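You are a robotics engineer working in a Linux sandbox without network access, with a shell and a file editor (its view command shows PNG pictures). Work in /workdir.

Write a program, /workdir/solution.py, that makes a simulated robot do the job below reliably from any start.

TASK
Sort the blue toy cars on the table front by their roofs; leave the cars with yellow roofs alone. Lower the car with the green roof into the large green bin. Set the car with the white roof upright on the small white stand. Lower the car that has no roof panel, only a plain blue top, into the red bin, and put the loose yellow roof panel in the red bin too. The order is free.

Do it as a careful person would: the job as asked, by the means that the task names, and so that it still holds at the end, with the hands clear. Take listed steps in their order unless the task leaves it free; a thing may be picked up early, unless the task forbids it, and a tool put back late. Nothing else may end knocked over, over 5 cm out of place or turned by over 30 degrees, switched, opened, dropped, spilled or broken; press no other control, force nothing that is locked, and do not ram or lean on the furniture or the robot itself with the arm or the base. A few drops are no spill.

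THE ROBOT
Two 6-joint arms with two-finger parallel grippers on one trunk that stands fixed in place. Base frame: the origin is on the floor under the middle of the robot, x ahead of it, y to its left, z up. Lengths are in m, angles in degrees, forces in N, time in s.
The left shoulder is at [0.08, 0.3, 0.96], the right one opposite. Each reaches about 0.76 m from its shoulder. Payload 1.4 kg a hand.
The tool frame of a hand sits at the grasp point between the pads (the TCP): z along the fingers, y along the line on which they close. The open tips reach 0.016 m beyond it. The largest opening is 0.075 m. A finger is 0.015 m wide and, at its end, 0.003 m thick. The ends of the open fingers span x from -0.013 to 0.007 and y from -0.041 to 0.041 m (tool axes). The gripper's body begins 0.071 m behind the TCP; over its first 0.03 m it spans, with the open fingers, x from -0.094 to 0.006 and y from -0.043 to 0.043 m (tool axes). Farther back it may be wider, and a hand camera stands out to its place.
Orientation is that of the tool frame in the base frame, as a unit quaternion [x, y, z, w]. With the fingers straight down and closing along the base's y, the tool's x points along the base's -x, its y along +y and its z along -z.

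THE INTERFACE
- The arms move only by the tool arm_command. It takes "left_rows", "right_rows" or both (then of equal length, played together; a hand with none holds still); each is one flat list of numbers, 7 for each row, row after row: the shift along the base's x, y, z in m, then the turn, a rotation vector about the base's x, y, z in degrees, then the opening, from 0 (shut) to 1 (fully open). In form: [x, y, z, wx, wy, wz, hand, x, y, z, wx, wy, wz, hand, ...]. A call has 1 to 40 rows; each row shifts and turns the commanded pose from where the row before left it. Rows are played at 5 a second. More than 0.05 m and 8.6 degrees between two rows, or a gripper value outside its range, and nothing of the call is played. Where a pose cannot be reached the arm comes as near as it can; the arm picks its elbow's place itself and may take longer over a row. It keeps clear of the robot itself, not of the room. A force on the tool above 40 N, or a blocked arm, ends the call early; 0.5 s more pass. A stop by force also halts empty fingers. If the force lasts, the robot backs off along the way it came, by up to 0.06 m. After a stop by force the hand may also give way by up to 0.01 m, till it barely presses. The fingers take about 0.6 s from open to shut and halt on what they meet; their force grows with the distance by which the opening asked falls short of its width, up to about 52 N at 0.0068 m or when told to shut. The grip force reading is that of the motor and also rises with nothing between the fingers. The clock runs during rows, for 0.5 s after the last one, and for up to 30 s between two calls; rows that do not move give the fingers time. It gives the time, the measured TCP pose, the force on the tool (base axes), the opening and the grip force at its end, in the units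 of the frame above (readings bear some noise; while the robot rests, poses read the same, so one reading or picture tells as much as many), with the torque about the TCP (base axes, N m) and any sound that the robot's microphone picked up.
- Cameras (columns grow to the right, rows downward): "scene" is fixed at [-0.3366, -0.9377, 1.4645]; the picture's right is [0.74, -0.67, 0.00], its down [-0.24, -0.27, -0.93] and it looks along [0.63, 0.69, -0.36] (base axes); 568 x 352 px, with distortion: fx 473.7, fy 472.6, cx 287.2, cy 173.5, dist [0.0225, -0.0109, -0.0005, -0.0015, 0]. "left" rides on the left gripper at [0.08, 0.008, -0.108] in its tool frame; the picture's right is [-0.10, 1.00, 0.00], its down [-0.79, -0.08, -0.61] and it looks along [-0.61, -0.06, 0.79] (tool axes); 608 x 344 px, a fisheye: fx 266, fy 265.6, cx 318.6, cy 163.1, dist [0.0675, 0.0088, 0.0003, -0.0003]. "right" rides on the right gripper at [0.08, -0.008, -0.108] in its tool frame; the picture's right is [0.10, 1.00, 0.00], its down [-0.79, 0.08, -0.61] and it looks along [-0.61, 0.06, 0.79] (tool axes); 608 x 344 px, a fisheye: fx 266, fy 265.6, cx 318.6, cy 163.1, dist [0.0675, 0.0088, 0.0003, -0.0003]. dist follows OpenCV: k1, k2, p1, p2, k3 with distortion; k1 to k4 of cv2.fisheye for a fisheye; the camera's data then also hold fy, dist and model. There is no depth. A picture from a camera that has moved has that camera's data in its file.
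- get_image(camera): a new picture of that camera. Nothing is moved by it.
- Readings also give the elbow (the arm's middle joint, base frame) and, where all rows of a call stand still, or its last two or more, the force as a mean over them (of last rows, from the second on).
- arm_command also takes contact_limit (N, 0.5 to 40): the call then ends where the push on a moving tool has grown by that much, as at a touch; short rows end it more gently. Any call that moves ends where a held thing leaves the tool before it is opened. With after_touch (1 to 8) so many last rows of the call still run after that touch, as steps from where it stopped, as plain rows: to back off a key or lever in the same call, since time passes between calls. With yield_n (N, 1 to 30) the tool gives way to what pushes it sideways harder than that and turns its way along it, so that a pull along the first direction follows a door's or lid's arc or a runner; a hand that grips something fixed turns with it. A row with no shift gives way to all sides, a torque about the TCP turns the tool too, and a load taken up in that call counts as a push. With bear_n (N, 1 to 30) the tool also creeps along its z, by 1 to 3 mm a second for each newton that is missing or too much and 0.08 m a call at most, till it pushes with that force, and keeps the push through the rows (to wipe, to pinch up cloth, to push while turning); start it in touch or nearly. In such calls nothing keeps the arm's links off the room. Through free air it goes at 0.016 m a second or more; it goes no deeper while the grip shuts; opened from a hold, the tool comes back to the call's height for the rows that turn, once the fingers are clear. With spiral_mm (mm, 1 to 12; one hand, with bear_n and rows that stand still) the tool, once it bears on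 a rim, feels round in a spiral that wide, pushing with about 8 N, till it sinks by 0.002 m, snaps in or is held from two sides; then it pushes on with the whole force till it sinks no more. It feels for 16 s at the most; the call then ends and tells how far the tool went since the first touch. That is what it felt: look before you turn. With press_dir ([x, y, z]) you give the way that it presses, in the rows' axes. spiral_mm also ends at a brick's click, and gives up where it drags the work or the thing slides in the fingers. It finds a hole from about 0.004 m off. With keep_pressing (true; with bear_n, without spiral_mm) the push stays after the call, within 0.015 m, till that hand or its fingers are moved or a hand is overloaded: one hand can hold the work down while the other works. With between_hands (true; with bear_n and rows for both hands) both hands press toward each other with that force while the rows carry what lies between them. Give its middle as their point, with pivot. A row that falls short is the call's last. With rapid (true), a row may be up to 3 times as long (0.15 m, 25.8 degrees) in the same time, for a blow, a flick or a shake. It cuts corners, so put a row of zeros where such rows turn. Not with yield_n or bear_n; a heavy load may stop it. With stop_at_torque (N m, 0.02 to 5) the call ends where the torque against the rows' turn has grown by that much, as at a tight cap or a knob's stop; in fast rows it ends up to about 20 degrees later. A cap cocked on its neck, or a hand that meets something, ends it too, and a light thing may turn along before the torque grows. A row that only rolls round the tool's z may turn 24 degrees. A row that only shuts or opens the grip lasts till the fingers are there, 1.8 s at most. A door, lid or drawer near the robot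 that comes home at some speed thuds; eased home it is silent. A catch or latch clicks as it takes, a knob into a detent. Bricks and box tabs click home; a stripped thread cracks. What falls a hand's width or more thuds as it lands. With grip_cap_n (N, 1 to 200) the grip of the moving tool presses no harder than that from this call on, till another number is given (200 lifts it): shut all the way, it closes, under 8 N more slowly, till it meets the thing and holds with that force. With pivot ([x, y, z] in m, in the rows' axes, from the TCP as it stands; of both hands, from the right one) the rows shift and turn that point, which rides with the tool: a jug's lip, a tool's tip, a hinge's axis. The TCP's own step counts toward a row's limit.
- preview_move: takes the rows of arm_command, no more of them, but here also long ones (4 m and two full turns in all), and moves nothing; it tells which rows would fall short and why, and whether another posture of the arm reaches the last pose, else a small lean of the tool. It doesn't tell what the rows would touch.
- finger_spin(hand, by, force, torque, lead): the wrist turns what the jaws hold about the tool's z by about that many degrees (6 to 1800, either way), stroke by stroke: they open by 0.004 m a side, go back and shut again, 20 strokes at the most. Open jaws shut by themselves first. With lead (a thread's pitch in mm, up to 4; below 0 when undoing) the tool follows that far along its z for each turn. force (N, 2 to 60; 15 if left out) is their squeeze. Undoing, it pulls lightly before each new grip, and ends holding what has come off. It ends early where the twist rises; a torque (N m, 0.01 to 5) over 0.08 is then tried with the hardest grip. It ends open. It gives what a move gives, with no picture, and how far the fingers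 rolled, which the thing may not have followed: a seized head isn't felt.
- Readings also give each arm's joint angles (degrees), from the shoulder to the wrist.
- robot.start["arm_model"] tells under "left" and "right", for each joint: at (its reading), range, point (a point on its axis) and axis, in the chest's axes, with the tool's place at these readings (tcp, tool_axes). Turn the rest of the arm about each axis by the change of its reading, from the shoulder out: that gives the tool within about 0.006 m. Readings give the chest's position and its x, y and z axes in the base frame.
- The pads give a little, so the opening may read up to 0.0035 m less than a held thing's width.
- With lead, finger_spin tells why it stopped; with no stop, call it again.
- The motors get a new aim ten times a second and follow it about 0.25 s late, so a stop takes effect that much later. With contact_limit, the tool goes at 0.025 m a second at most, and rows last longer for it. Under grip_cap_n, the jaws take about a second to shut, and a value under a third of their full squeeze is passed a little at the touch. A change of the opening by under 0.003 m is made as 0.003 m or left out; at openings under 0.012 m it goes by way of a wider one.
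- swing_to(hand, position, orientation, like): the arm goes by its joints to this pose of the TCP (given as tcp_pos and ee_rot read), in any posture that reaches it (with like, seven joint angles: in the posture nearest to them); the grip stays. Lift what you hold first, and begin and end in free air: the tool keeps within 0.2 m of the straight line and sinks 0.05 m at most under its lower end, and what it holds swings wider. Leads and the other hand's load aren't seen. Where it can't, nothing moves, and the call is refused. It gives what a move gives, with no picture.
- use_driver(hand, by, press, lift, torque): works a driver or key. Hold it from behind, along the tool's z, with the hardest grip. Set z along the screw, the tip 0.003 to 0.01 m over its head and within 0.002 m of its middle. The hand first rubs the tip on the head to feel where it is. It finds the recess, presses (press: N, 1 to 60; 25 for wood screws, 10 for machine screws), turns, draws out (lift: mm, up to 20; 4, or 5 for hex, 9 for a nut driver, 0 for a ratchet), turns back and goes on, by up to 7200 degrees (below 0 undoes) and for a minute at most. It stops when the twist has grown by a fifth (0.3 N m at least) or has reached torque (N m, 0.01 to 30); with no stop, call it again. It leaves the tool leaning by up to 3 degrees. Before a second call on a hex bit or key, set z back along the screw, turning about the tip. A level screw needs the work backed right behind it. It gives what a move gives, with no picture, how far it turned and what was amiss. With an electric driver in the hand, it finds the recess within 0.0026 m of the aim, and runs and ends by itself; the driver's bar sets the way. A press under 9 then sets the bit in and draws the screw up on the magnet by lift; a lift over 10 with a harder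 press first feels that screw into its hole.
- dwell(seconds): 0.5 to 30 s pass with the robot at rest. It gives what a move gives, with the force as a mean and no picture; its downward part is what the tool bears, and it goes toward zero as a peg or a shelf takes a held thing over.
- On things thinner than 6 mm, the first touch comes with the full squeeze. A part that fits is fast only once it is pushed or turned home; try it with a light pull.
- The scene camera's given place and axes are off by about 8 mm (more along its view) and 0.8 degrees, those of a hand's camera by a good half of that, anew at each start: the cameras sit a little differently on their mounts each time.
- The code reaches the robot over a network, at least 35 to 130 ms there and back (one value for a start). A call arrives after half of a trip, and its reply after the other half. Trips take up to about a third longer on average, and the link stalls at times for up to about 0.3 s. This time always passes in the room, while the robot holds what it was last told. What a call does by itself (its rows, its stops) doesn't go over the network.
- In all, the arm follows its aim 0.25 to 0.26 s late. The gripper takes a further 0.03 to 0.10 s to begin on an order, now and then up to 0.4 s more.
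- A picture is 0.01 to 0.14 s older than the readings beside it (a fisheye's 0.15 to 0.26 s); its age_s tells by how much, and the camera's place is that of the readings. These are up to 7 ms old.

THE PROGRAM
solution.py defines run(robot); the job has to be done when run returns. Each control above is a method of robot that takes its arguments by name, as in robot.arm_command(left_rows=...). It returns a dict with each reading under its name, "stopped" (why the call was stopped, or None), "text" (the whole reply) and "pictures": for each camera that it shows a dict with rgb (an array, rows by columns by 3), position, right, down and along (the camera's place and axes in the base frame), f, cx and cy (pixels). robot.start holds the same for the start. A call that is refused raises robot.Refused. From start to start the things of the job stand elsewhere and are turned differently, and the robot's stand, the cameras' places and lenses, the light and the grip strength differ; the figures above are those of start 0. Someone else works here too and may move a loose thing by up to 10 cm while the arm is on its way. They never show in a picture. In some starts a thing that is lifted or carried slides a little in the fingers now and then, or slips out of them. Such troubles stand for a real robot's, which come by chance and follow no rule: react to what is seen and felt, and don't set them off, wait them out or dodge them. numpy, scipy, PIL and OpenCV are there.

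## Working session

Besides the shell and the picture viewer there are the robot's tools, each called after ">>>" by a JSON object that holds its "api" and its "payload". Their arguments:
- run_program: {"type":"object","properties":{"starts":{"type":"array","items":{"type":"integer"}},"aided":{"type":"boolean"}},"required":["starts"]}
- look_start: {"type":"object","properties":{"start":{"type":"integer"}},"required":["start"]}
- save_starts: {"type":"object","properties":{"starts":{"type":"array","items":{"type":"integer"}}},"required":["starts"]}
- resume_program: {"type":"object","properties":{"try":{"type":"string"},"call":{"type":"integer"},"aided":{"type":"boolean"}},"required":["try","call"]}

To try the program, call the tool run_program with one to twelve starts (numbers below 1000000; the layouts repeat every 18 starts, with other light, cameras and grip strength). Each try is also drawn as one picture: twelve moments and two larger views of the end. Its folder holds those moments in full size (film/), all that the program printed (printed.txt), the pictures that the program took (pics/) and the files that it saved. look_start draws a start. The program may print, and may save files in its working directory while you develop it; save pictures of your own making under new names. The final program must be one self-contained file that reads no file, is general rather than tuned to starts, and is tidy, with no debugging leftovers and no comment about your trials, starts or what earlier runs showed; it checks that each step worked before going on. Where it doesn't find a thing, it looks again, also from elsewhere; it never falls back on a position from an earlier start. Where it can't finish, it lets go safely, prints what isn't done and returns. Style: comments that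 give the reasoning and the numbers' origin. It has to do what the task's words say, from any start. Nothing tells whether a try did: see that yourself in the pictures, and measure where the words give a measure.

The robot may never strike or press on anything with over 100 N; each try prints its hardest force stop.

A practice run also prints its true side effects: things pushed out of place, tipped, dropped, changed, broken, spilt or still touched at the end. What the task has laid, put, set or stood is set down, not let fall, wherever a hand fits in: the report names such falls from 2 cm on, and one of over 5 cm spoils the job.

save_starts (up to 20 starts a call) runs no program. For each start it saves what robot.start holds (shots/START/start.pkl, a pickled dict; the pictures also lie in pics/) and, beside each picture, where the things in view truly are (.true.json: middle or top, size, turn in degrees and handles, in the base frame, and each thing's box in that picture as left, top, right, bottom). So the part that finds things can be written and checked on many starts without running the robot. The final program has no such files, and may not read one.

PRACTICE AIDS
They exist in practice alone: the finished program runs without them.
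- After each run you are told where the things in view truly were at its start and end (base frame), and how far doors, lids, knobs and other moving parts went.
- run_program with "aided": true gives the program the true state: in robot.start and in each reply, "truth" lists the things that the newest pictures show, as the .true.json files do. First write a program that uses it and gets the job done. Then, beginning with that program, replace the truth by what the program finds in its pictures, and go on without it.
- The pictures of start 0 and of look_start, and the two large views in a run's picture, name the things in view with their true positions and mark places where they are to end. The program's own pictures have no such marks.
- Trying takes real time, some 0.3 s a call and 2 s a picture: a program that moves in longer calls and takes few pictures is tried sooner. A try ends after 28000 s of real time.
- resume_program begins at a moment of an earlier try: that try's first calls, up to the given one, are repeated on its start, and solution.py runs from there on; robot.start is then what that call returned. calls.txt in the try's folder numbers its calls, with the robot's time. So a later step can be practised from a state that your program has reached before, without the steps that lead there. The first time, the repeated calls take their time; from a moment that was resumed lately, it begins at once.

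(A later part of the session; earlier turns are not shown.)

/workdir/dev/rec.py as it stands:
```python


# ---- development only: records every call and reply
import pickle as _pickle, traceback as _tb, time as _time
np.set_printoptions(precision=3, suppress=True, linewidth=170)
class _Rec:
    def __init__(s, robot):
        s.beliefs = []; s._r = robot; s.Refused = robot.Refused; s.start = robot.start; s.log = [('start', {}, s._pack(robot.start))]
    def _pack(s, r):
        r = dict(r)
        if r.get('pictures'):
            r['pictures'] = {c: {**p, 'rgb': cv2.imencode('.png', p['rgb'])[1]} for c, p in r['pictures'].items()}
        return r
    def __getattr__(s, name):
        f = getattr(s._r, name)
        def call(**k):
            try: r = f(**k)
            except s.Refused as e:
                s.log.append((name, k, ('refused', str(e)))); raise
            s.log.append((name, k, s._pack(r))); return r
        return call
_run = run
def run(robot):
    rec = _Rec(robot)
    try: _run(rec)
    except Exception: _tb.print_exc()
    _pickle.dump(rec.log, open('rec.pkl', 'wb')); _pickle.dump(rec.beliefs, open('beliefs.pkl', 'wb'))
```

View /workdir/v/a.png

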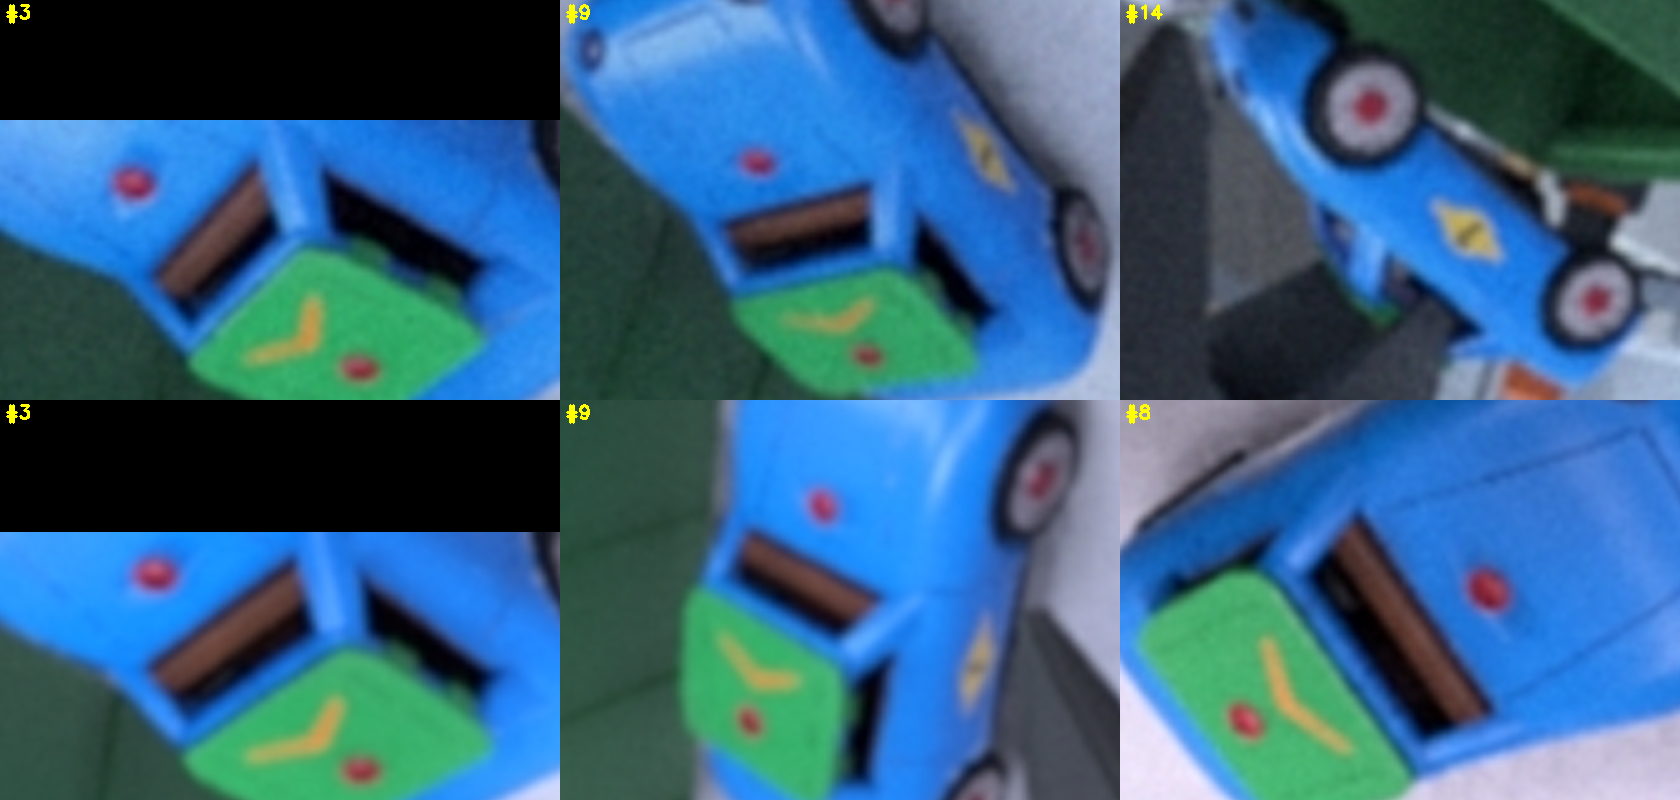

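```bash
cd /workdir && wc -l src/* && cat build.sh && cat src/00_head* src/10_geometry* src/20_arm*
```

```text
   15 src/00_head.py
   97 src/10_geometry.py
  132 src/20_arm.py
  173 src/30_shapes.py
  205 src/40_picture.py
  345 src/50_world.py
  144 src/60_room.py
  163 src/70_plan.py
  227 src/80_job.py
 1501 total
#!/bin/sh
cd /workdir
if [ "$1" = final ]; then cat src/*.py > solution.py; else cat src/*.py dev/trace.py dev/rec.py > solution.py; fi
python -m py_compile solution.py && wc -l solution.py
"""Sorts the toy cars on the bench by their roofs."""
import cv2
import numpy as np
from scipy.ndimage import map_coordinates
from scipy.spatial import ConvexHull
from scipy.spatial.transform import Rotation

HANDS = ('left', 'right')
MM = 0.001
DEG = np.pi / 180
BENCH = 0.85  # height of the bench top, the level that everything is referred to


class Trouble(Exception):
    """A step could not be done; the text says why."""


# ---------------------------------------------------------------- geometry
# Poses are 4 x 4 matrices. All helpers also take whole arrays of them.

def norm(v):
    return np.sqrt(np.einsum('...i,...i->...', v, v))


def unit(v):
    return v / (norm(v)[..., None] + 1e-12)


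def pose_of(step):
    """The pose with this shift (first three numbers) and rotation vector (last three)."""
    step = np.asarray(step, float)
    pose = np.zeros(step.shape[:-1] + (4, 4))
    turn = Rotation.from_rotvec(step[..., 3:].reshape(-1, 3)).as_matrix()
    pose[..., :3, :3] = turn.reshape(step.shape[:-1] + (3, 3))
    pose[..., :3, 3] = step[..., :3]
    pose[..., 3, 3] = 1
    return pose


def step_of(pose):
    """The inverse of pose_of."""
    turn = Rotation.from_matrix(pose[..., :3, :3].reshape(-1, 3, 3)).as_rotvec()
    return np.concatenate([pose[..., :3, 3], turn.reshape(pose.shape[:-2] + (3,))], -1)


def pose_from(position, axes):
    pose = np.eye(4)
    pose[:3, :3] = Rotation.from_matrix(np.transpose(axes)).as_matrix()
    pose[:3, 3] = position
    return pose


def upright(x, y, z, heading):
    x, y, z, heading = np.broadcast_arrays(x, y, z, heading)
    return pose_of(np.stack([x, y, z, 0 * x, 0 * x, heading], -1))


def leaning(x, y, z, heading, lean):
    """A hand with its fingers down, then leant so that they point toward the heading."""
    lean = np.asarray(lean, float)[..., None]
    return upright(x, y, z, heading) @ pose_of((np.pi - lean) * [0, 0, 0, 0, 1, 0])


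def heading_of(pose):
    return np.arctan2(pose[..., 1, 0], pose[..., 0, 0])


def inverse(pose):
    back = np.zeros_like(pose)
    back[..., :3, :3] = pose[..., :3, :3].swapaxes(-1, -2)
    back[..., :3, 3:] = -back[..., :3, :3] @ pose[..., :3, 3:]
    back[..., 3, 3] = 1
    return back


def moved(pose, points):
    return points @ pose[..., :3, :3].swapaxes(-1, -2) + pose[..., None, :3, 3]


def gap(goal, pose):
    """Shift and turn, in the base's axes, that lead from the pose to the goal."""
    change = goal @ inverse(pose)
    change[..., :3, 3] = goal[..., :3, 3] - pose[..., :3, 3]
    return step_of(change)


def over(value):
    return np.maximum(value, 0)


def joined(*terms):
    """Misfits of many kinds as one vector. The first term has the full number of axes."""
    return np.concatenate([t if t.ndim == terms[0].ndim else t[..., None] for t in terms], -1)


def minimise(misfit, x, rounds, longest=0.25):
    """Levenberg-Marquardt on each row of x at once. Returns the rows and their squared misfits."""
    x = np.array(x, float)
    eye, nudge = np.eye(x.shape[1]), 2e-4
    damping = np.full(len(x), 10.0)
    now = misfit(x[:, None])[:, 0]
    for _ in range(rounds):
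        slope = (misfit(x[:, None] + nudge * eye) - now[:, None]) / nudge
        step = -np.linalg.solve(slope @ slope.swapaxes(1, 2) + damping[:, None, None] * eye,
                                slope @ now[..., None])[..., 0]
        step *= np.minimum(1, longest / (np.abs(step).max(1, keepdims=True) + 1e-12))
        trial = misfit((x + step)[:, None])[:, 0]
        better = norm(trial) < norm(now)
        x[better] += step[better]
        now[better] = trial[better]
        damping = np.where(better, damping / 3, damping * 8)
    return x, norm(now) ** 2


# ---------------------------------------------------------------- the arms

JOINTS = [0, 1, 3, 4, 5, 6]  # the third of the seven listed joints does not move
STIFFNESS = np.array([80, 80, 80, 10, 10, 10.0])  # N m/rad, from the sag under a load
# By so much a joint trails its command through friction; the shoulder's grows with the reach (per m).
DEAD_BAND = np.array([0.2, 0.0, 0.25, 0.35, 0.25, 0.25]) * DEG
SHOULDER_BAND = np.array([0, 1.2, 0, 0, 0, 0]) * DEG
STRAIGHT_ELBOW = 14 * DEG  # the elbow's reading with the arm stretched
LEVER = np.array([1, 1, 1, 0.15, 0.15, 0.15])  # a turn counts as the shift it gives at 0.15 m


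class Arm:
    """One arm's kinematics, and its motion along paths of joint angles."""

    def __init__(self, robot, hand):
        self.robot, self.hand = robot, hand
        start = robot.start
        model = start['arm_model'][hand]
        chest = pose_from(start['chest position'], start['chest axes'])
        self.home = np.array(model['at'])[JOINTS] * DEG
        self.limits = np.array(model['range'])[JOINTS].T * DEG
        self.limits[0, 2] = STRAIGHT_ELBOW
        self.points = moved(chest, np.array(model['point'])[JOINTS])
        self.axes = unit(np.array(model['axis'])[JOINTS] @ chest[:3, :3].T)
        self.home_tool = chest @ pose_from(model['tcp'], model['tool_axes'])
        self.twists = np.zeros((6, 4, 4))
        self.twists[:, :3, :3] = np.cross(np.eye(3), self.axes[:, None])
        self.twists[:, :3, 3] = np.cross(self.points, self.axes)

        self.read(start)
        picture = start['pictures'][hand]
        self.mount = inverse(self.reading) @ pose_from(
            picture['position'], [picture['right'], picture['down'], picture['along']])
        self.aim = self.reading  # the commanded pose, from which the next row starts
        self.goal = self.q  # the joint angles last asked for
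        self.side = np.zeros(6)  # which way each joint last moved
        self.trim = np.zeros(6)  # what the last corrections added to the command
        self.opening = 1.0
        self.weight, self.weight_at = 0.0, np.zeros(3)  # the load, and where in the tool it acts

    def links(self, q):
        """How each link has been displaced from the model's posture at these joint angles."""
        turn = (q - self.home)[..., None, None]
        links = np.eye(4) + np.sin(turn) * self.twists + (1 - np.cos(turn)) * (self.twists @ self.twists)
        for joint in range(1, 6):
            links[..., joint, :, :] = links[..., joint - 1, :, :] @ links[..., joint, :, :]
        return links

    def tool(self, q):
        return self.links(q)[..., 5, :, :] @ self.home_tool

    def strain(self, q):
        """A misfit that sets in 12 degrees before a joint's limit and is steep in the last 4."""
        spare = np.minimum(q - self.limits[0], self.limits[1] - q)
        return over(12 * DEG - spare) / (4 * DEG) + over(4 * DEG - spare) / (0.3 * DEG)

    def read(self, reply):
        """Takes the readings over. The tool's pose is read finer than the joints, so it refines them."""
        axes = Rotation.from_quat(reply[self.hand + '_ee_rot']).as_matrix().T
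        self.reading = pose_from(reply[self.hand + '_tcp_pos'], axes)
        self.width = reply[self.hand + '_gripper_width']
        rough = np.array(reply[self.hand + '_joint angles'])[JOINTS] * DEG
        self.q = minimise(lambda q: np.concatenate(
            [gap(self.reading, self.tool(q)) * LEVER / (0.15 * MM), (q - rough) / (0.3 * DEG)], -1),
            [rough], 2)[0][0]

    def aim_for(self, q):
        """The command that brings the soft joints to rest at q, against friction and the load."""
        links = self.links(q)
        centre = moved(links[5] @ self.home_tool, self.weight_at[None])
        axes = (links[:, :3, :3] @ self.axes[..., None])[..., 0]
        points = moved(links, self.points[:, None])[:, 0]
        torque = (np.cross(centre - points, [0, 0, self.weight]) * axes).sum(1)
        band = DEAD_BAND + SHOULDER_BAND * norm((centre[0] - points[1])[:2])
        return self.tool(np.clip(q + self.side * band + self.trim + torque / STIFFNESS, *self.limits))

    def play(self, aims, **options):
        """Sends the poses as rows, cut to the 0.05 m and 8.6 degrees that a row may have."""
        rows = []
        for aim in aims:
            step = gap(aim, self.aim)
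            parts = 1 + int(max(norm(step[:3]) / 0.045, norm(step[3:]) / (8 * DEG)))
            rows += [[*step[:3] / parts, *step[3:] / DEG / parts, self.opening]] * parts
            self.aim = aim
        for first in range(0, len(rows), 40):
            flat = np.ravel(rows[first:first + 40]).tolist()
            reply = self.robot.arm_command(**{self.hand + '_rows': flat}, **options)
            self.read(reply)
            if reply['stopped']:
                self.take_stand(reply)
                raise Trouble(f"the {self.hand} arm was stopped: {reply['stopped']}")

    def take_stand(self, reply):
        """After a stop the commanded pose is only known to lie near the tool. swing_to sets it outright."""
        self.aim, self.goal, self.side, self.trim = self.reading, self.q, np.zeros(6), np.zeros(6)
        try:
            self.read(self.robot.swing_to(hand=self.hand, position=list(reply[self.hand + '_tcp_pos']),
                                          orientation=list(reply[self.hand + '_ee_rot']),
                                          like=list(reply[self.hand + '_joint angles'])))
        except self.robot.Refused:
            pass

    def follow(self, path, pace=1.0):
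        """Goes through the postures, at about 0.12 m/s and 25 degrees/s times the pace."""
        aims, last = [], self.q
        for corner in path:
            shift = norm(gap(self.tool(corner), self.tool(last))[:3])
            parts = 1 + int(max(shift / 0.025, np.abs(corner - last).max() / (5 * DEG)) / pace)
            self.side = np.where(np.abs(corner - last) > 0.15 * DEG, np.sign(corner - last), self.side)
            self.trim *= np.exp(-np.abs(corner - last).max() / (15 * DEG))
            aims += [self.aim_for(q) for q in np.linspace(last, corner, parts + 1)[1:]]
            last = corner
        self.goal = last
        self.play(aims + aims[-1:])

    def settle(self, within=1.3 * MM, tries=6):
        """Corrects what friction has left of the way to the goal. For free air only."""
        goal, scale = self.tool(self.goal), np.array([1, 1, 1, 0.05, 0.05, 0.05])
        reluctance = np.array([1, 5, 1, 1, 1, 1]) / DEG  # the shoulder sticks, so the others do the work
        for _ in range(tries):
            if norm(gap(goal, self.reading) * scale) < within:
                break
            better = minimise(lambda q: np.concatenate(
                [gap(goal, self.tool(q)) * scale / (0.5 * MM), (q - self.q) * reluctance], -1), [self.q], 3)[0][0]
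            self.trim += np.clip(0.85 * (better - self.q), -DEG, DEG)
            self.play([self.aim_for(self.goal)])

    def grip(self, opening):
        self.opening = opening
        self.play([self.aim] * 4)
```

```bash
cd /workdir && cat src/30_shapes* src/40_picture*
```

```text
# ---------------------------------------------------------------- the shapes of things
# Each shape is a set of painted convex parts. The sizes, in mm, were measured in close pictures.
# A thing's frame lies on the ground under its middle, with x toward its front and z up.

NONE, BLUE, GREEN, RED, YELLOW, WHITE, DARK = range(7)


class Shape:
    def __init__(self, parts, colour=NONE, blocks=None):
        self.colour = colour  # the paint that covers most of it
        self.paints = np.array([paint for paint, _ in parts])
        self.parts = [np.array(points, float) * MM for _, points in parts]
        planes, firsts, edges, sides, owners = [], [], [], [], []
        for number, points in enumerate(self.parts):
            hull = ConvexHull(points)
            _, kept, face = np.unique(hull.equations.round(5) + 0.0, axis=0, return_index=True, return_inverse=True)
            face = face.ravel() + len(planes)
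            firsts.append(len(planes))
            planes += list(hull.equations[kept])
            for triangle, corner in np.argwhere(face[:, None] < face[hull.neighbors]):
                edges.append(points[np.delete(hull.simplices[triangle], corner)])
                sides.append((face[triangle], face[hull.neighbors[triangle, corner]]))
                owners.append(number)
        self.planes, self.firsts = np.array(planes, np.float32), firsts
        self.edges, self.sides, self.owners = np.array(edges), np.array(sides), np.array(owners)
        self.ahead = 2 * MM * (self.paints != colour) * (colour == BLUE)  # a car's flat details win a tie
        corners = np.vstack(self.parts)
        self.low, self.high = corners.min(0), corners.max(0)
        self.middle = (self.low + self.high) / 2
        self.radius = norm(corners - self.middle).max()
        self.corners = corners[ConvexHull(corners).vertices]
        blocks = [np.array(points) * MM for points in blocks] if blocks else [corners]
        self.blocks = np.array([(points.min(0), points.max(0)) for points in blocks]).swapaxes(0, 1)

    def distance(self, points):
        """From each point to the nearest of the blocks that stand for the shape; below 0 inside."""
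        distance = norm(points - self.middle) - self.radius
        near = distance < 0.1
        out = np.maximum(self.blocks[0] - points[near, None], points[near, None] - self.blocks[1])
        distance[near] = (norm(np.maximum(out, 0)) + np.minimum(out.max(-1), 0)).min(-1)
        return distance

    def cast(self, pose, rays):
        """How far each ray from the camera goes to the shape (inf: it misses), and the part it meets."""
        depth, part = np.full(len(rays), np.inf), np.zeros(len(rays), int)
        eye, rays = inverse(pose)[:3, 3], rays @ pose[:3, :3]
        way = self.middle - eye
        near = (norm(way) < self.radius) | (norm(np.cross(rays, way)) < self.radius) & (rays @ way > 0)
        if near.any():
            slope = rays[near].astype(np.float32) @ self.planes[:, :3].T + np.float32(1e-9)
            reach = -(self.planes @ np.append(eye, 1).astype(np.float32)) / slope
            enter = np.maximum.reduceat(np.where(slope < 0, reach, -np.inf), self.firsts, axis=1)
            leave = np.minimum.reduceat(np.where(slope < 0, np.inf, reach), self.firsts, axis=1)
            enter[(enter > leave) | (enter < 0)] = np.inf
            depth[near], part[near] = enter.min(1), (enter - self.ahead).argmin(1)
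        return depth, part


def box(xs, ys, zs):
    return [(x, y, z) for x in xs for y in ys for z in zs]


def other_side(points):
    return [(x, -y, z) for x, y, z in points]


def both_sides(points):
    return list(points) + other_side(points)


def ring(radius, corners):
    angle = (np.arange(corners) + 0.5) * 2 * np.pi / corners
    return zip(radius * np.cos(angle), radius * np.sin(angle))


def screw(x, z):
    return [(x + a, b, z - down) for a, b in ring(SIZE['screw'][0], 8) for down in (0, 1.5)]


def wheel_disc(x, radius, ys):
    return [(x + a, y, 17 + b) for a, b in ring(radius, 16 if radius > 8 else 8) for y in ys]


def roof_panel(x, z):
    """57 by 45 by 7 mm with round corners; its upper edge is bevelled."""
    return [(x + a * u, b * v, z + w) for u, v, w in SIZE['panel'] for a in (-1, 1) for b in (-1, 1)]


SIZE = dict(
    nose=[(82, 12.5, 13.5), (81.5, 12.5, 27), (78, 30.5, 11), (79, 29.5, 29), (73, 20, 37.5), (69, 37.5, 9.5), (70.5, 39.5, 29.5), (67, 32.5, 39.5), (48, 40, 8), (48, 42, 31), (48.5, 36, 42.5), (48, 15, 43)],
    doors=[(19.5, 36, 9), (20, 39, 29), (19, 36.5, 40.5), (18.5, 28.5, 47), (-25, 36, 8.5), (-24.5, 39.5, 28.5), (-25, 37.5, 41), (-25, 28, 46)],
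    tail=[(-52, 40, 8), (-51.5, 42.5, 32.5), (-52.5, 35.5, 45.5), (-72, 38, 9.5), (-72.5, 40, 34.5), (-73, 31.5, 45), (-78, 31, 12), (-79, 30.5, 38), (-80.5, 14, 14.5), (-81, 14.5, 41)],
    cabin=[(20.5, 31.5, 46), (-52, 30, 45), (6, 26, 59.5), (-39, 25.5, 60)],
    side=[(7, 29.5, 46.5), (-34.5, 28.5, 47), (0.5, 27, 57), (-32, 26.5, 56.5)],
    screen=[(18, 24.5, 46), (8, 20.5, 57.5)],
    rear=[(-52.5, 24, 46), (-39, 20, 58)],
    panel=[(20.5, 22, 2.5), (19, 25.5, 1.5), (15, 27, 0), (23, 22.5, 5), (21, 26, 4.5), (15, 28.5, 4), (19, 22, 7.5), (15, 25.5, 7.5)],
    screw=[4.5],
    screws=[(-24.5, 65.5), (32.5, 46.5)],
    plain_screw=[(-24.5, 65)],
    wheels=[48.5, -51, 17, 32, 42.5, 11.5, 4.5],
    roof=[-18, 58],
    bin=[116.5, 74.5, 112.5, 70, 124.5, 68, 10.5, 3, 5],
    label=[53, 31.5, 56],
    stand=[85, 25, 38, 4, 4, 8, 14, 41.5, 3.5, 3],
    foot=[12, 12, 25, 26.5, 2.5],
    tip=[(6, 2.5, 16.5), (-5.5, 2.5, 17.5), (6.5, 6.5, -10), (-19, 5, 1)],
    root=[(7, 21.5, -47.5), (-41, 8, -33.5), (-54, 20, -51)],
)


def car_shape(roof):
    """A car with a roof panel of that paint, or with none (BLUE). The roof is its last part."""
    S = SIZE
    parts = [(BLUE, both_sides(p)) for p in (S['nose'] + S['doors'][:4], S['doors'], S['doors'][4:] + S['tail'], S['cabin'])]
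    for pane in (S['screen'], S['rear']):
        parts.append((DARK, both_sides([(x - np.sign(x) * back, y, z) for x, y, z in pane for back in (0, 0.5)])))
    one_side = [(DARK, [(x, y - back, z) for x, y, z in S['side'] for back in (0, 0.5)])]
    front, rear, radius, inner, outer, rim, hub = S['wheels']
    for x in (front, rear):
        one_side += [(DARK, wheel_disc(x, radius, (inner, outer))), (WHITE, wheel_disc(x, rim, (outer, outer + 0.3))),
                     (RED, wheel_disc(x, hub, (outer, outer + 1.2)))]
    parts += one_side + [(paint, other_side(points)) for paint, points in one_side]
    parts += [(RED, screw(*S['screws'][1])), (RED, screw(*(S['plain_screw'] if roof == BLUE else S['screws'])[0]))]
    top = box((-36, 3), (-22, 22), (59, 60.5)) if roof == BLUE else roof_panel(*S['roof'])
    blocks = [box((-81, 82), (-42, 42), (0, 46)), box((-46, 13), (-29, 29), (46, 65))]
    return Shape(parts + [(roof, top)], BLUE, blocks)


def bin_shape(paint):
    """An open bin that widens a little upward. Its front wall is low and bears a white label."""
    top_x, top_y, foot_x, foot_y, height, front, post, wall, floor = SIZE['bin']

    def piece(xs, ys, zs):  # x and y as at the rim
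        return [(x - np.sign(x) * (top_x - foot_x) * (1 - z / height), y - np.sign(y) * (top_y - foot_y) * (1 - z / height), z)
                for x, y, z in box(xs, ys, zs)]
    side = [piece((-top_x, top_x), (top_y - wall, top_y), (0, height)),
            piece((top_x - wall, top_x), (top_y - post, top_y), (front, height))]
    pieces = side + [other_side(points) for points in side] + [
        piece((-top_x, wall - top_x), (-top_y, top_y), (0, height)),
        piece((top_x - wall, top_x), (-top_y, top_y), (0, front)),
        piece((-top_x, 15 - top_x), (-top_y, top_y), (107, 111))]  # a ledge along the back wall
    half, low, high = SIZE['label']
    label = piece((top_x - 1, top_x + 0.5), (-half, half), (low, high))
    bottom = piece((-top_x, top_x), (-top_y, top_y), (0, floor))
    return Shape([(paint, points) for points in pieces + [bottom]] + [(WHITE, label)], paint, pieces)


def stand_shape():
    """A plate on a pedestal, with a lip at each end and a lipped tab at each side. It is as white as
    the bench; what shows are its upright faces, which are darker. So each piece is dark with a white top."""
    length, width, top, thick, lip, lip_height, tab, tab_out, tab_height, tab_lip = SIZE['stand']
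    pieces = [((-length - lip, length + lip), (-width, width), top - thick, top),
              ((-tab, tab), (-tab_out - tab_lip, tab_out + tab_lip), top - thick, top)]
    for sign in (-1, 1):
        pieces += [((sign * length, sign * (length + lip)), (-width, width), top, top + lip_height),
                   ((-tab, tab), (sign * tab_out, sign * (tab_out + tab_lip)), top, top + tab_height)]
    x, y = SIZE['foot'][2:4]
    return Shape([(DARK, box(xs, ys, (low, high - 0.1))) for xs, ys, low, high in pieces] +
                 [(WHITE, box(xs, ys, (high - 0.1, high))) for xs, ys, _, high in pieces] +
                 [(NONE, box((-x, x), (-y, y), (0, 3)))])


def fingers_shape(width):
    """The two fingers in the tool frame, that far apart."""
    pieces = [SIZE['tip'], SIZE['tip'][2:] + SIZE['root']]
    pieces = [[(x, width / MM / 2 + y * out, z) for x, y, z in points for out in (0, 1)] for points in pieces]
    return Shape([(DARK, points) for points in pieces + [other_side(points) for points in pieces]])


HAND_BODY = Shape([(DARK, box((-94, 9), (-66, 66), (-75, -48))), (DARK, box((-94, 9), (-45, 45), (-190, -75)))])


# ---------------------------------------------------------------- pictures

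def ramp(value, low, high):
    return np.clip((value - low) / (high - low), 0, 1)


class Picture:
    """A hand camera's picture. Poses given to it are in the camera's frame."""

    def __init__(self, data):
        self.focal, self.centre = np.array([data['f'], data['fy']]), np.array([data['cx'], data['cy']])
        self.angles = np.linspace(0, np.pi / 2, 400)
        self.radii = self.angles * (1 + sum(k * self.angles ** (2 * i + 2) for i, k in enumerate(data['dist'])))
        self.size = np.array(data['rgb'].shape[1::-1])
        rgb = cv2.GaussianBlur(data['rgb'].astype(np.float32), (0, 0), 0.7)
        # The bench and the walls are nearly grey, so the bright, pale pixels give the colour cast.
        pale = (rgb.min(2) > 0.7 * rgb.max(2)) & (rgb.min(2) > 100) & (rgb.max(2) < 250)
        if pale.sum() > 2000:
            rgb *= rgb[pale].mean() / rgb[pale].mean(0)
        self.rgb = rgb
        hue, saturation, value = cv2.split(cv2.cvtColor(rgb + 6, cv2.COLOR_RGB2HSV))
        # cues[paint] rises by about 1 where a pixel of that paint begins.
        self.cues = np.zeros((7,) + hue.shape, np.float32)
        for paint, middle, half, least in ((BLUE, 209, 20, 0.36), (GREEN, 128, 36, 0.22),
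                                           (RED, 355, 24, 0.24), (YELLOW, 52, 14, 0.28)):
            off = np.abs((hue - middle + 180) % 360 - 180)
            self.cues[paint] = ramp(off, half + 5, half - 5) * ramp(saturation, least - 0.08, least + 0.12)
        self.cues[DARK] = -np.log(value + 10) / 0.7
        self.paint = np.where(self.cues[BLUE:WHITE].max(0) > 0.5, BLUE + self.cues[BLUE:WHITE].argmax(0),
                              np.where(value > 0.5 * np.percentile(value, 90), WHITE, DARK))

    def pixels(self, points):
        side = norm(points[..., :2]) + 1e-9
        angle = np.arctan2(side, points[..., 2])
        radius = np.interp(angle, self.angles, self.radii)
        return points[..., :2] * (radius / side)[..., None] * self.focal + self.centre

    def rays(self, pixels):
        flat = (pixels - self.centre) / self.focal
        angle = np.interp(norm(flat), self.radii, self.angles)[..., None]
        return np.concatenate([unit(flat) * np.sin(angle), np.cos(angle)], -1)

    def shows(self, pixels):
        """Inside the picture, and inside the lens's circle."""
        return (np.abs(pixels - self.size / 2) < self.size / 2 - 4).all(-1) & (norm(pixels - self.centre) < 312)

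    @staticmethod
    def at(plane, pixels):
        return cv2.remap(plane, pixels.astype(np.float32), None, cv2.INTER_LINEAR, borderMode=cv2.BORDER_REPLICATE)

    @staticmethod
    def first_hits(scene, rays):
        """For each ray: the depth, the number of the shape in the scene, its part and its paint."""
        depth, which, part, paint = np.full(len(rays), np.inf), *np.full((3, len(rays)), [[-1], [0], [NONE]])
        for number, (shape, pose) in enumerate(scene):
            far, piece = shape.cast(pose, rays)
            hit = far < depth
            depth[hit], which[hit], part[hit], paint[hit] = far[hit], number, piece[hit], shape.paints[piece[hit]]
        return depth, which, part, paint

    def outline(self, shape, pose, others, spacing=4.0):
        """Points on the edges of the shape that ought to show, their directions, and the paints beside them."""
        eye = inverse(pose)[:3, 3]
        facing = (shape.planes @ np.append(eye, 1) > 0)[shape.sides]
        edges = np.flatnonzero(facing[:, 0] != facing[:, 1])
        ends = shape.edges[edges]
        run = np.append(0, np.cumsum(norm(np.diff(unit(ends - eye), axis=1))[:, 0] * self.focal[0]))
        spot = np.interp(np.arange(0.5, run[-1], max(spacing, run[-1] / 1200)), run, np.arange(len(run)))
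        edges, ends = edges[spot.astype(int)], ends[spot.astype(int)]
        along = ends[:, 1] - ends[:, 0]
        points, along = ends[:, 0] + (spot % 1)[:, None] * along, unit(along)
        pixels, across = self.edge_pixels(pose, points, along)
        keep = self.shows(pixels)
        edges, points, along, pixels, across = (a[keep] for a in (edges, points, along, pixels, across))

        probes = pixels + np.array([0, -1.5, 1.5])[:, None, None] * across
        depth, which, part, paint = (a.reshape(3, -1) for a in self.first_hits(
            [(shape, pose)] + others, self.rays(probes.reshape(-1, 2))))
        distance = norm(points - eye)
        keep = (depth[0] > distance - 2.5 * MM) & ((which[1:] == 0) & (part[1:] == shape.owners[edges])).any(0)
        keep &= ((which[1:] <= 0) | (depth[1:] > distance)).all(0)
        keep &= (paint[1] != paint[2]) & ~np.isin(paint[1:], (NONE, WHITE)).all(0)
        return points[keep], along[keep], paint[1:].T[keep]

    def edge_pixels(self, pose, points, along):
        """Where edge points lie in the picture, and the direction across the edge there."""
        pixels = self.pixels(moved(pose, points))
        tangent = unit(self.pixels(moved(pose, points + 0.2 * MM * along)) - pixels)
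        return pixels, tangent[:, ::-1] * [-1, 1]

    def edge_signs(self, pixels, across, paints, reach):
        """For each point, at whole pixels across its edge: how well an edge between its paints shows
        (0 to 1), and exactly where that edge lies."""
        offsets = np.arange(-reach - 2, reach + 3)
        line = pixels[:, None] + offsets[:, None] * across[:, None]
        tangent = across[:, None, ::-1] * [-1, 1]
        rgb = sum(self.at(self.rgb, line + side * tangent) for side in (-1, 0, 1)) / 3
        slope = norm(rgb[:, 2:] - rgb[:, :-2])
        before, peak, after = slope[:, :-2], slope[:, 1:-1], slope[:, 2:]
        cues = np.array([self.at(cue, line) for cue in self.cues])
        rows = np.arange(len(pixels))
        change = cues[paints[:, 0], rows] - cues[paints[:, 1], rows]
        fits = ramp(change[:, :-4] - change[:, 4:], 0.1, 0.5)
        contrast = peak / (norm(rgb[:, 2:-2]) + 40)
        sign = fits * ramp(contrast, 0.02, 0.10) * (0.7 + 0.3 * peak / (peak.max(1, keepdims=True) + 1e-6))
        sign *= (peak >= before) & (peak > after) & self.shows(line[:, 2:-2])
        exact = offsets[2:-2] + 0.5 * (after - before) / np.maximum(2 * peak - before - after, 1e-6)
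        return sign, np.where(sign > 0, exact, 1e3)

    def fit(self, shape, pose, spread, others, chance):
        """Lays the shape's edges on the picture's. spread is the covariance of the pose's error."""
        prior = np.linalg.inv(spread + 1e-10 * np.eye(6))
        start = pose
        for stage, blur in enumerate((2.5, 1.6, 1.0, 1.0)):
            points, along, paints = self.outline(shape, pose, others)
            if len(points) < 16:
                return None
            pixels, across = self.edge_pixels(pose, points, along)
            lever = ((self.pixels(moved(pose @ pose_of(1e-5 * np.eye(6)), points)) - pixels) * across).sum(-1).T / 1e-5
            # The shapes are right to about 0.7 mm, edges are found to about 0.6 pixels.
            error = np.hypot(0.6, 0.7 * MM * self.focal[0] / norm(moved(pose, points)))
            doubt = np.sqrt(((lever @ spread) * lever).sum(1))
            reach = int(np.clip(2.5 * doubt.max() * (stage == 0), 4 + 2 * error.max(), 20))
            sign, exact = self.edge_signs(pixels, across, paints, reach)
            so_far = step_of(inverse(start) @ pose)
            step = np.zeros(6)
            if stage == 0:
                wide = cv2.GaussianBlur(sign.astype(np.float32), (9, 1), 1.6) * 4
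                wide = np.pad(np.minimum(wide, 1), ((0, 0), (1, 1)))
                step = search(lambda steps: wide[np.arange(len(wide)), np.clip(
                    steps @ lever.T + reach + 1.5, 0, 2 * reach + 2).astype(int)].mean(1) * 30, spread, chance, 500)
            for _ in range(4):
                off = (exact - (lever @ step)[:, None]) / error[:, None]
                vote = sign / (1 + (off / (1.5 * blur)) ** 2) ** 2
                best = vote.argmax(1)[:, None]
                vote, found, off = (np.take_along_axis(a, best, 1)[:, 0] for a in (vote, exact, off))
                # Neighbouring points err together, so all of them count as 16 at most.
                weight = np.sqrt(vote * min(1, 16 / (vote.sum() + 1e-9))) / error
                rows = lever * weight[:, None]
                step = np.linalg.solve(4 * rows.T @ rows + prior, 4 * rows.T @ (found * weight) - prior @ so_far)
            pose = pose @ pose_of(step)
        seen = (np.take_along_axis(sign, best, 1)[:, 0] > 0.2) & (np.abs(off) < 2)
        return Fit(pose, rows, found * weight - rows @ step, seen.mean(), seen.sum())

    def around(self, shape, pose, span, count):
        """About so many pixels, evenly spread, within that distance of the shape's middle."""
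        middle = moved(pose, shape.middle[None])[0]
        angle = np.arcsin(span / norm(middle)) if span < norm(middle) else np.pi
        grain = max(1, round(min(angle, 1) * self.focal[0] * np.sqrt(np.pi / count)))
        pixels = np.mgrid[0:self.size[0]:grain, 0:self.size[1]:grain].reshape(2, -1).T
        pixels = pixels[self.shows(pixels)]
        return pixels[self.rays(pixels) @ unit(middle) > np.cos(angle)]

    def paint_shares(self, shape, pose, others):
        """How much of the shape's main colour, and of its last part's, is there (nan: out of sight)."""
        pixels = self.around(shape, pose, shape.radius, 2500)
        _, which, part, paint = self.first_hits([(shape, pose)] + others, self.rays(pixels))
        right = self.paint[pixels[:, 1], pixels[:, 0]] == paint
        groups = (which == 0) & (paint == shape.colour), (which == 0) & (part == len(shape.parts) - 1)
        return [right[group].mean() if group.sum() >= 15 else np.nan for group in groups]

    def locate(self, shape, pose, spread, others, chance):
        """A rough pose from afar: the one at which the shape's box covers its own colour best."""
        middle = moved(pose, shape.middle[None])[0]
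        pixels = self.around(shape, pose, shape.radius + 2.5 * np.sqrt(np.diag(spread)[:3].max()), 4000)
        rays, paint = self.rays(pixels), self.paint[pixels[:, 1], pixels[:, 0]]
        depth, _, _, known = self.first_hits(others, rays)
        worth = np.where(paint == shape.colour, 1.0, np.where(paint == WHITE, -0.7, -0.2))
        worth[(depth < norm(middle)) | (known == shape.colour) & (paint == shape.colour)] = 0
        if (worth > 0).sum() < 8:
            return None
        rays, worth = rays[worth != 0].astype(np.float32), worth[worth != 0]
        low, high = shape.low, shape.high - [0, 0, 0.012 * (shape.colour == BLUE)]

        def cover(steps):
            back = inverse(pose @ pose_of(steps)).astype(np.float32)
            slant = 1 / (back[:, :3, :3] @ rays.T + np.float32(1e-9))
            first, second = ((bound[:, None].astype(np.float32) - back[:, :3, 3:]) * slant for bound in (low, high))
            return (np.minimum(first, second).max(1).clip(0) < np.maximum(first, second).min(1)) @ worth / 4
        return pose @ pose_of(search(cover, spread, chance, 400))


class Fit:
    """A pose that a picture gave: rows @ (step from it) should equal values."""

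    def __init__(self, pose, rows, values, agreement, points):
        basis, self.rows = np.linalg.qr(rows)
        self.pose, self.values = pose, basis.T @ values
        self.agreement, self.points = agreement, points


def search(score, spread, chance, count):
    """The cross-entropy method: the likely step of the highest score."""
    prior = np.linalg.inv(spread + 1e-10 * np.eye(6))
    steps = chance.multivariate_normal(np.zeros(6), spread, 2 * count, method='eigh')
    steps[0] = 0
    scatter = steps.copy()
    for shrink in (0.35, 0.2, 0.12, 0.06, 0):
        order = np.argsort(((steps @ prior) * steps).sum(1) / 2 - score(steps))
        best = steps[order[:12]]
        steps = best[chance.integers(12, size=count)] + shrink * chance.permutation(scatter)[:count]
        steps[:12] = best
    return best[0]
```

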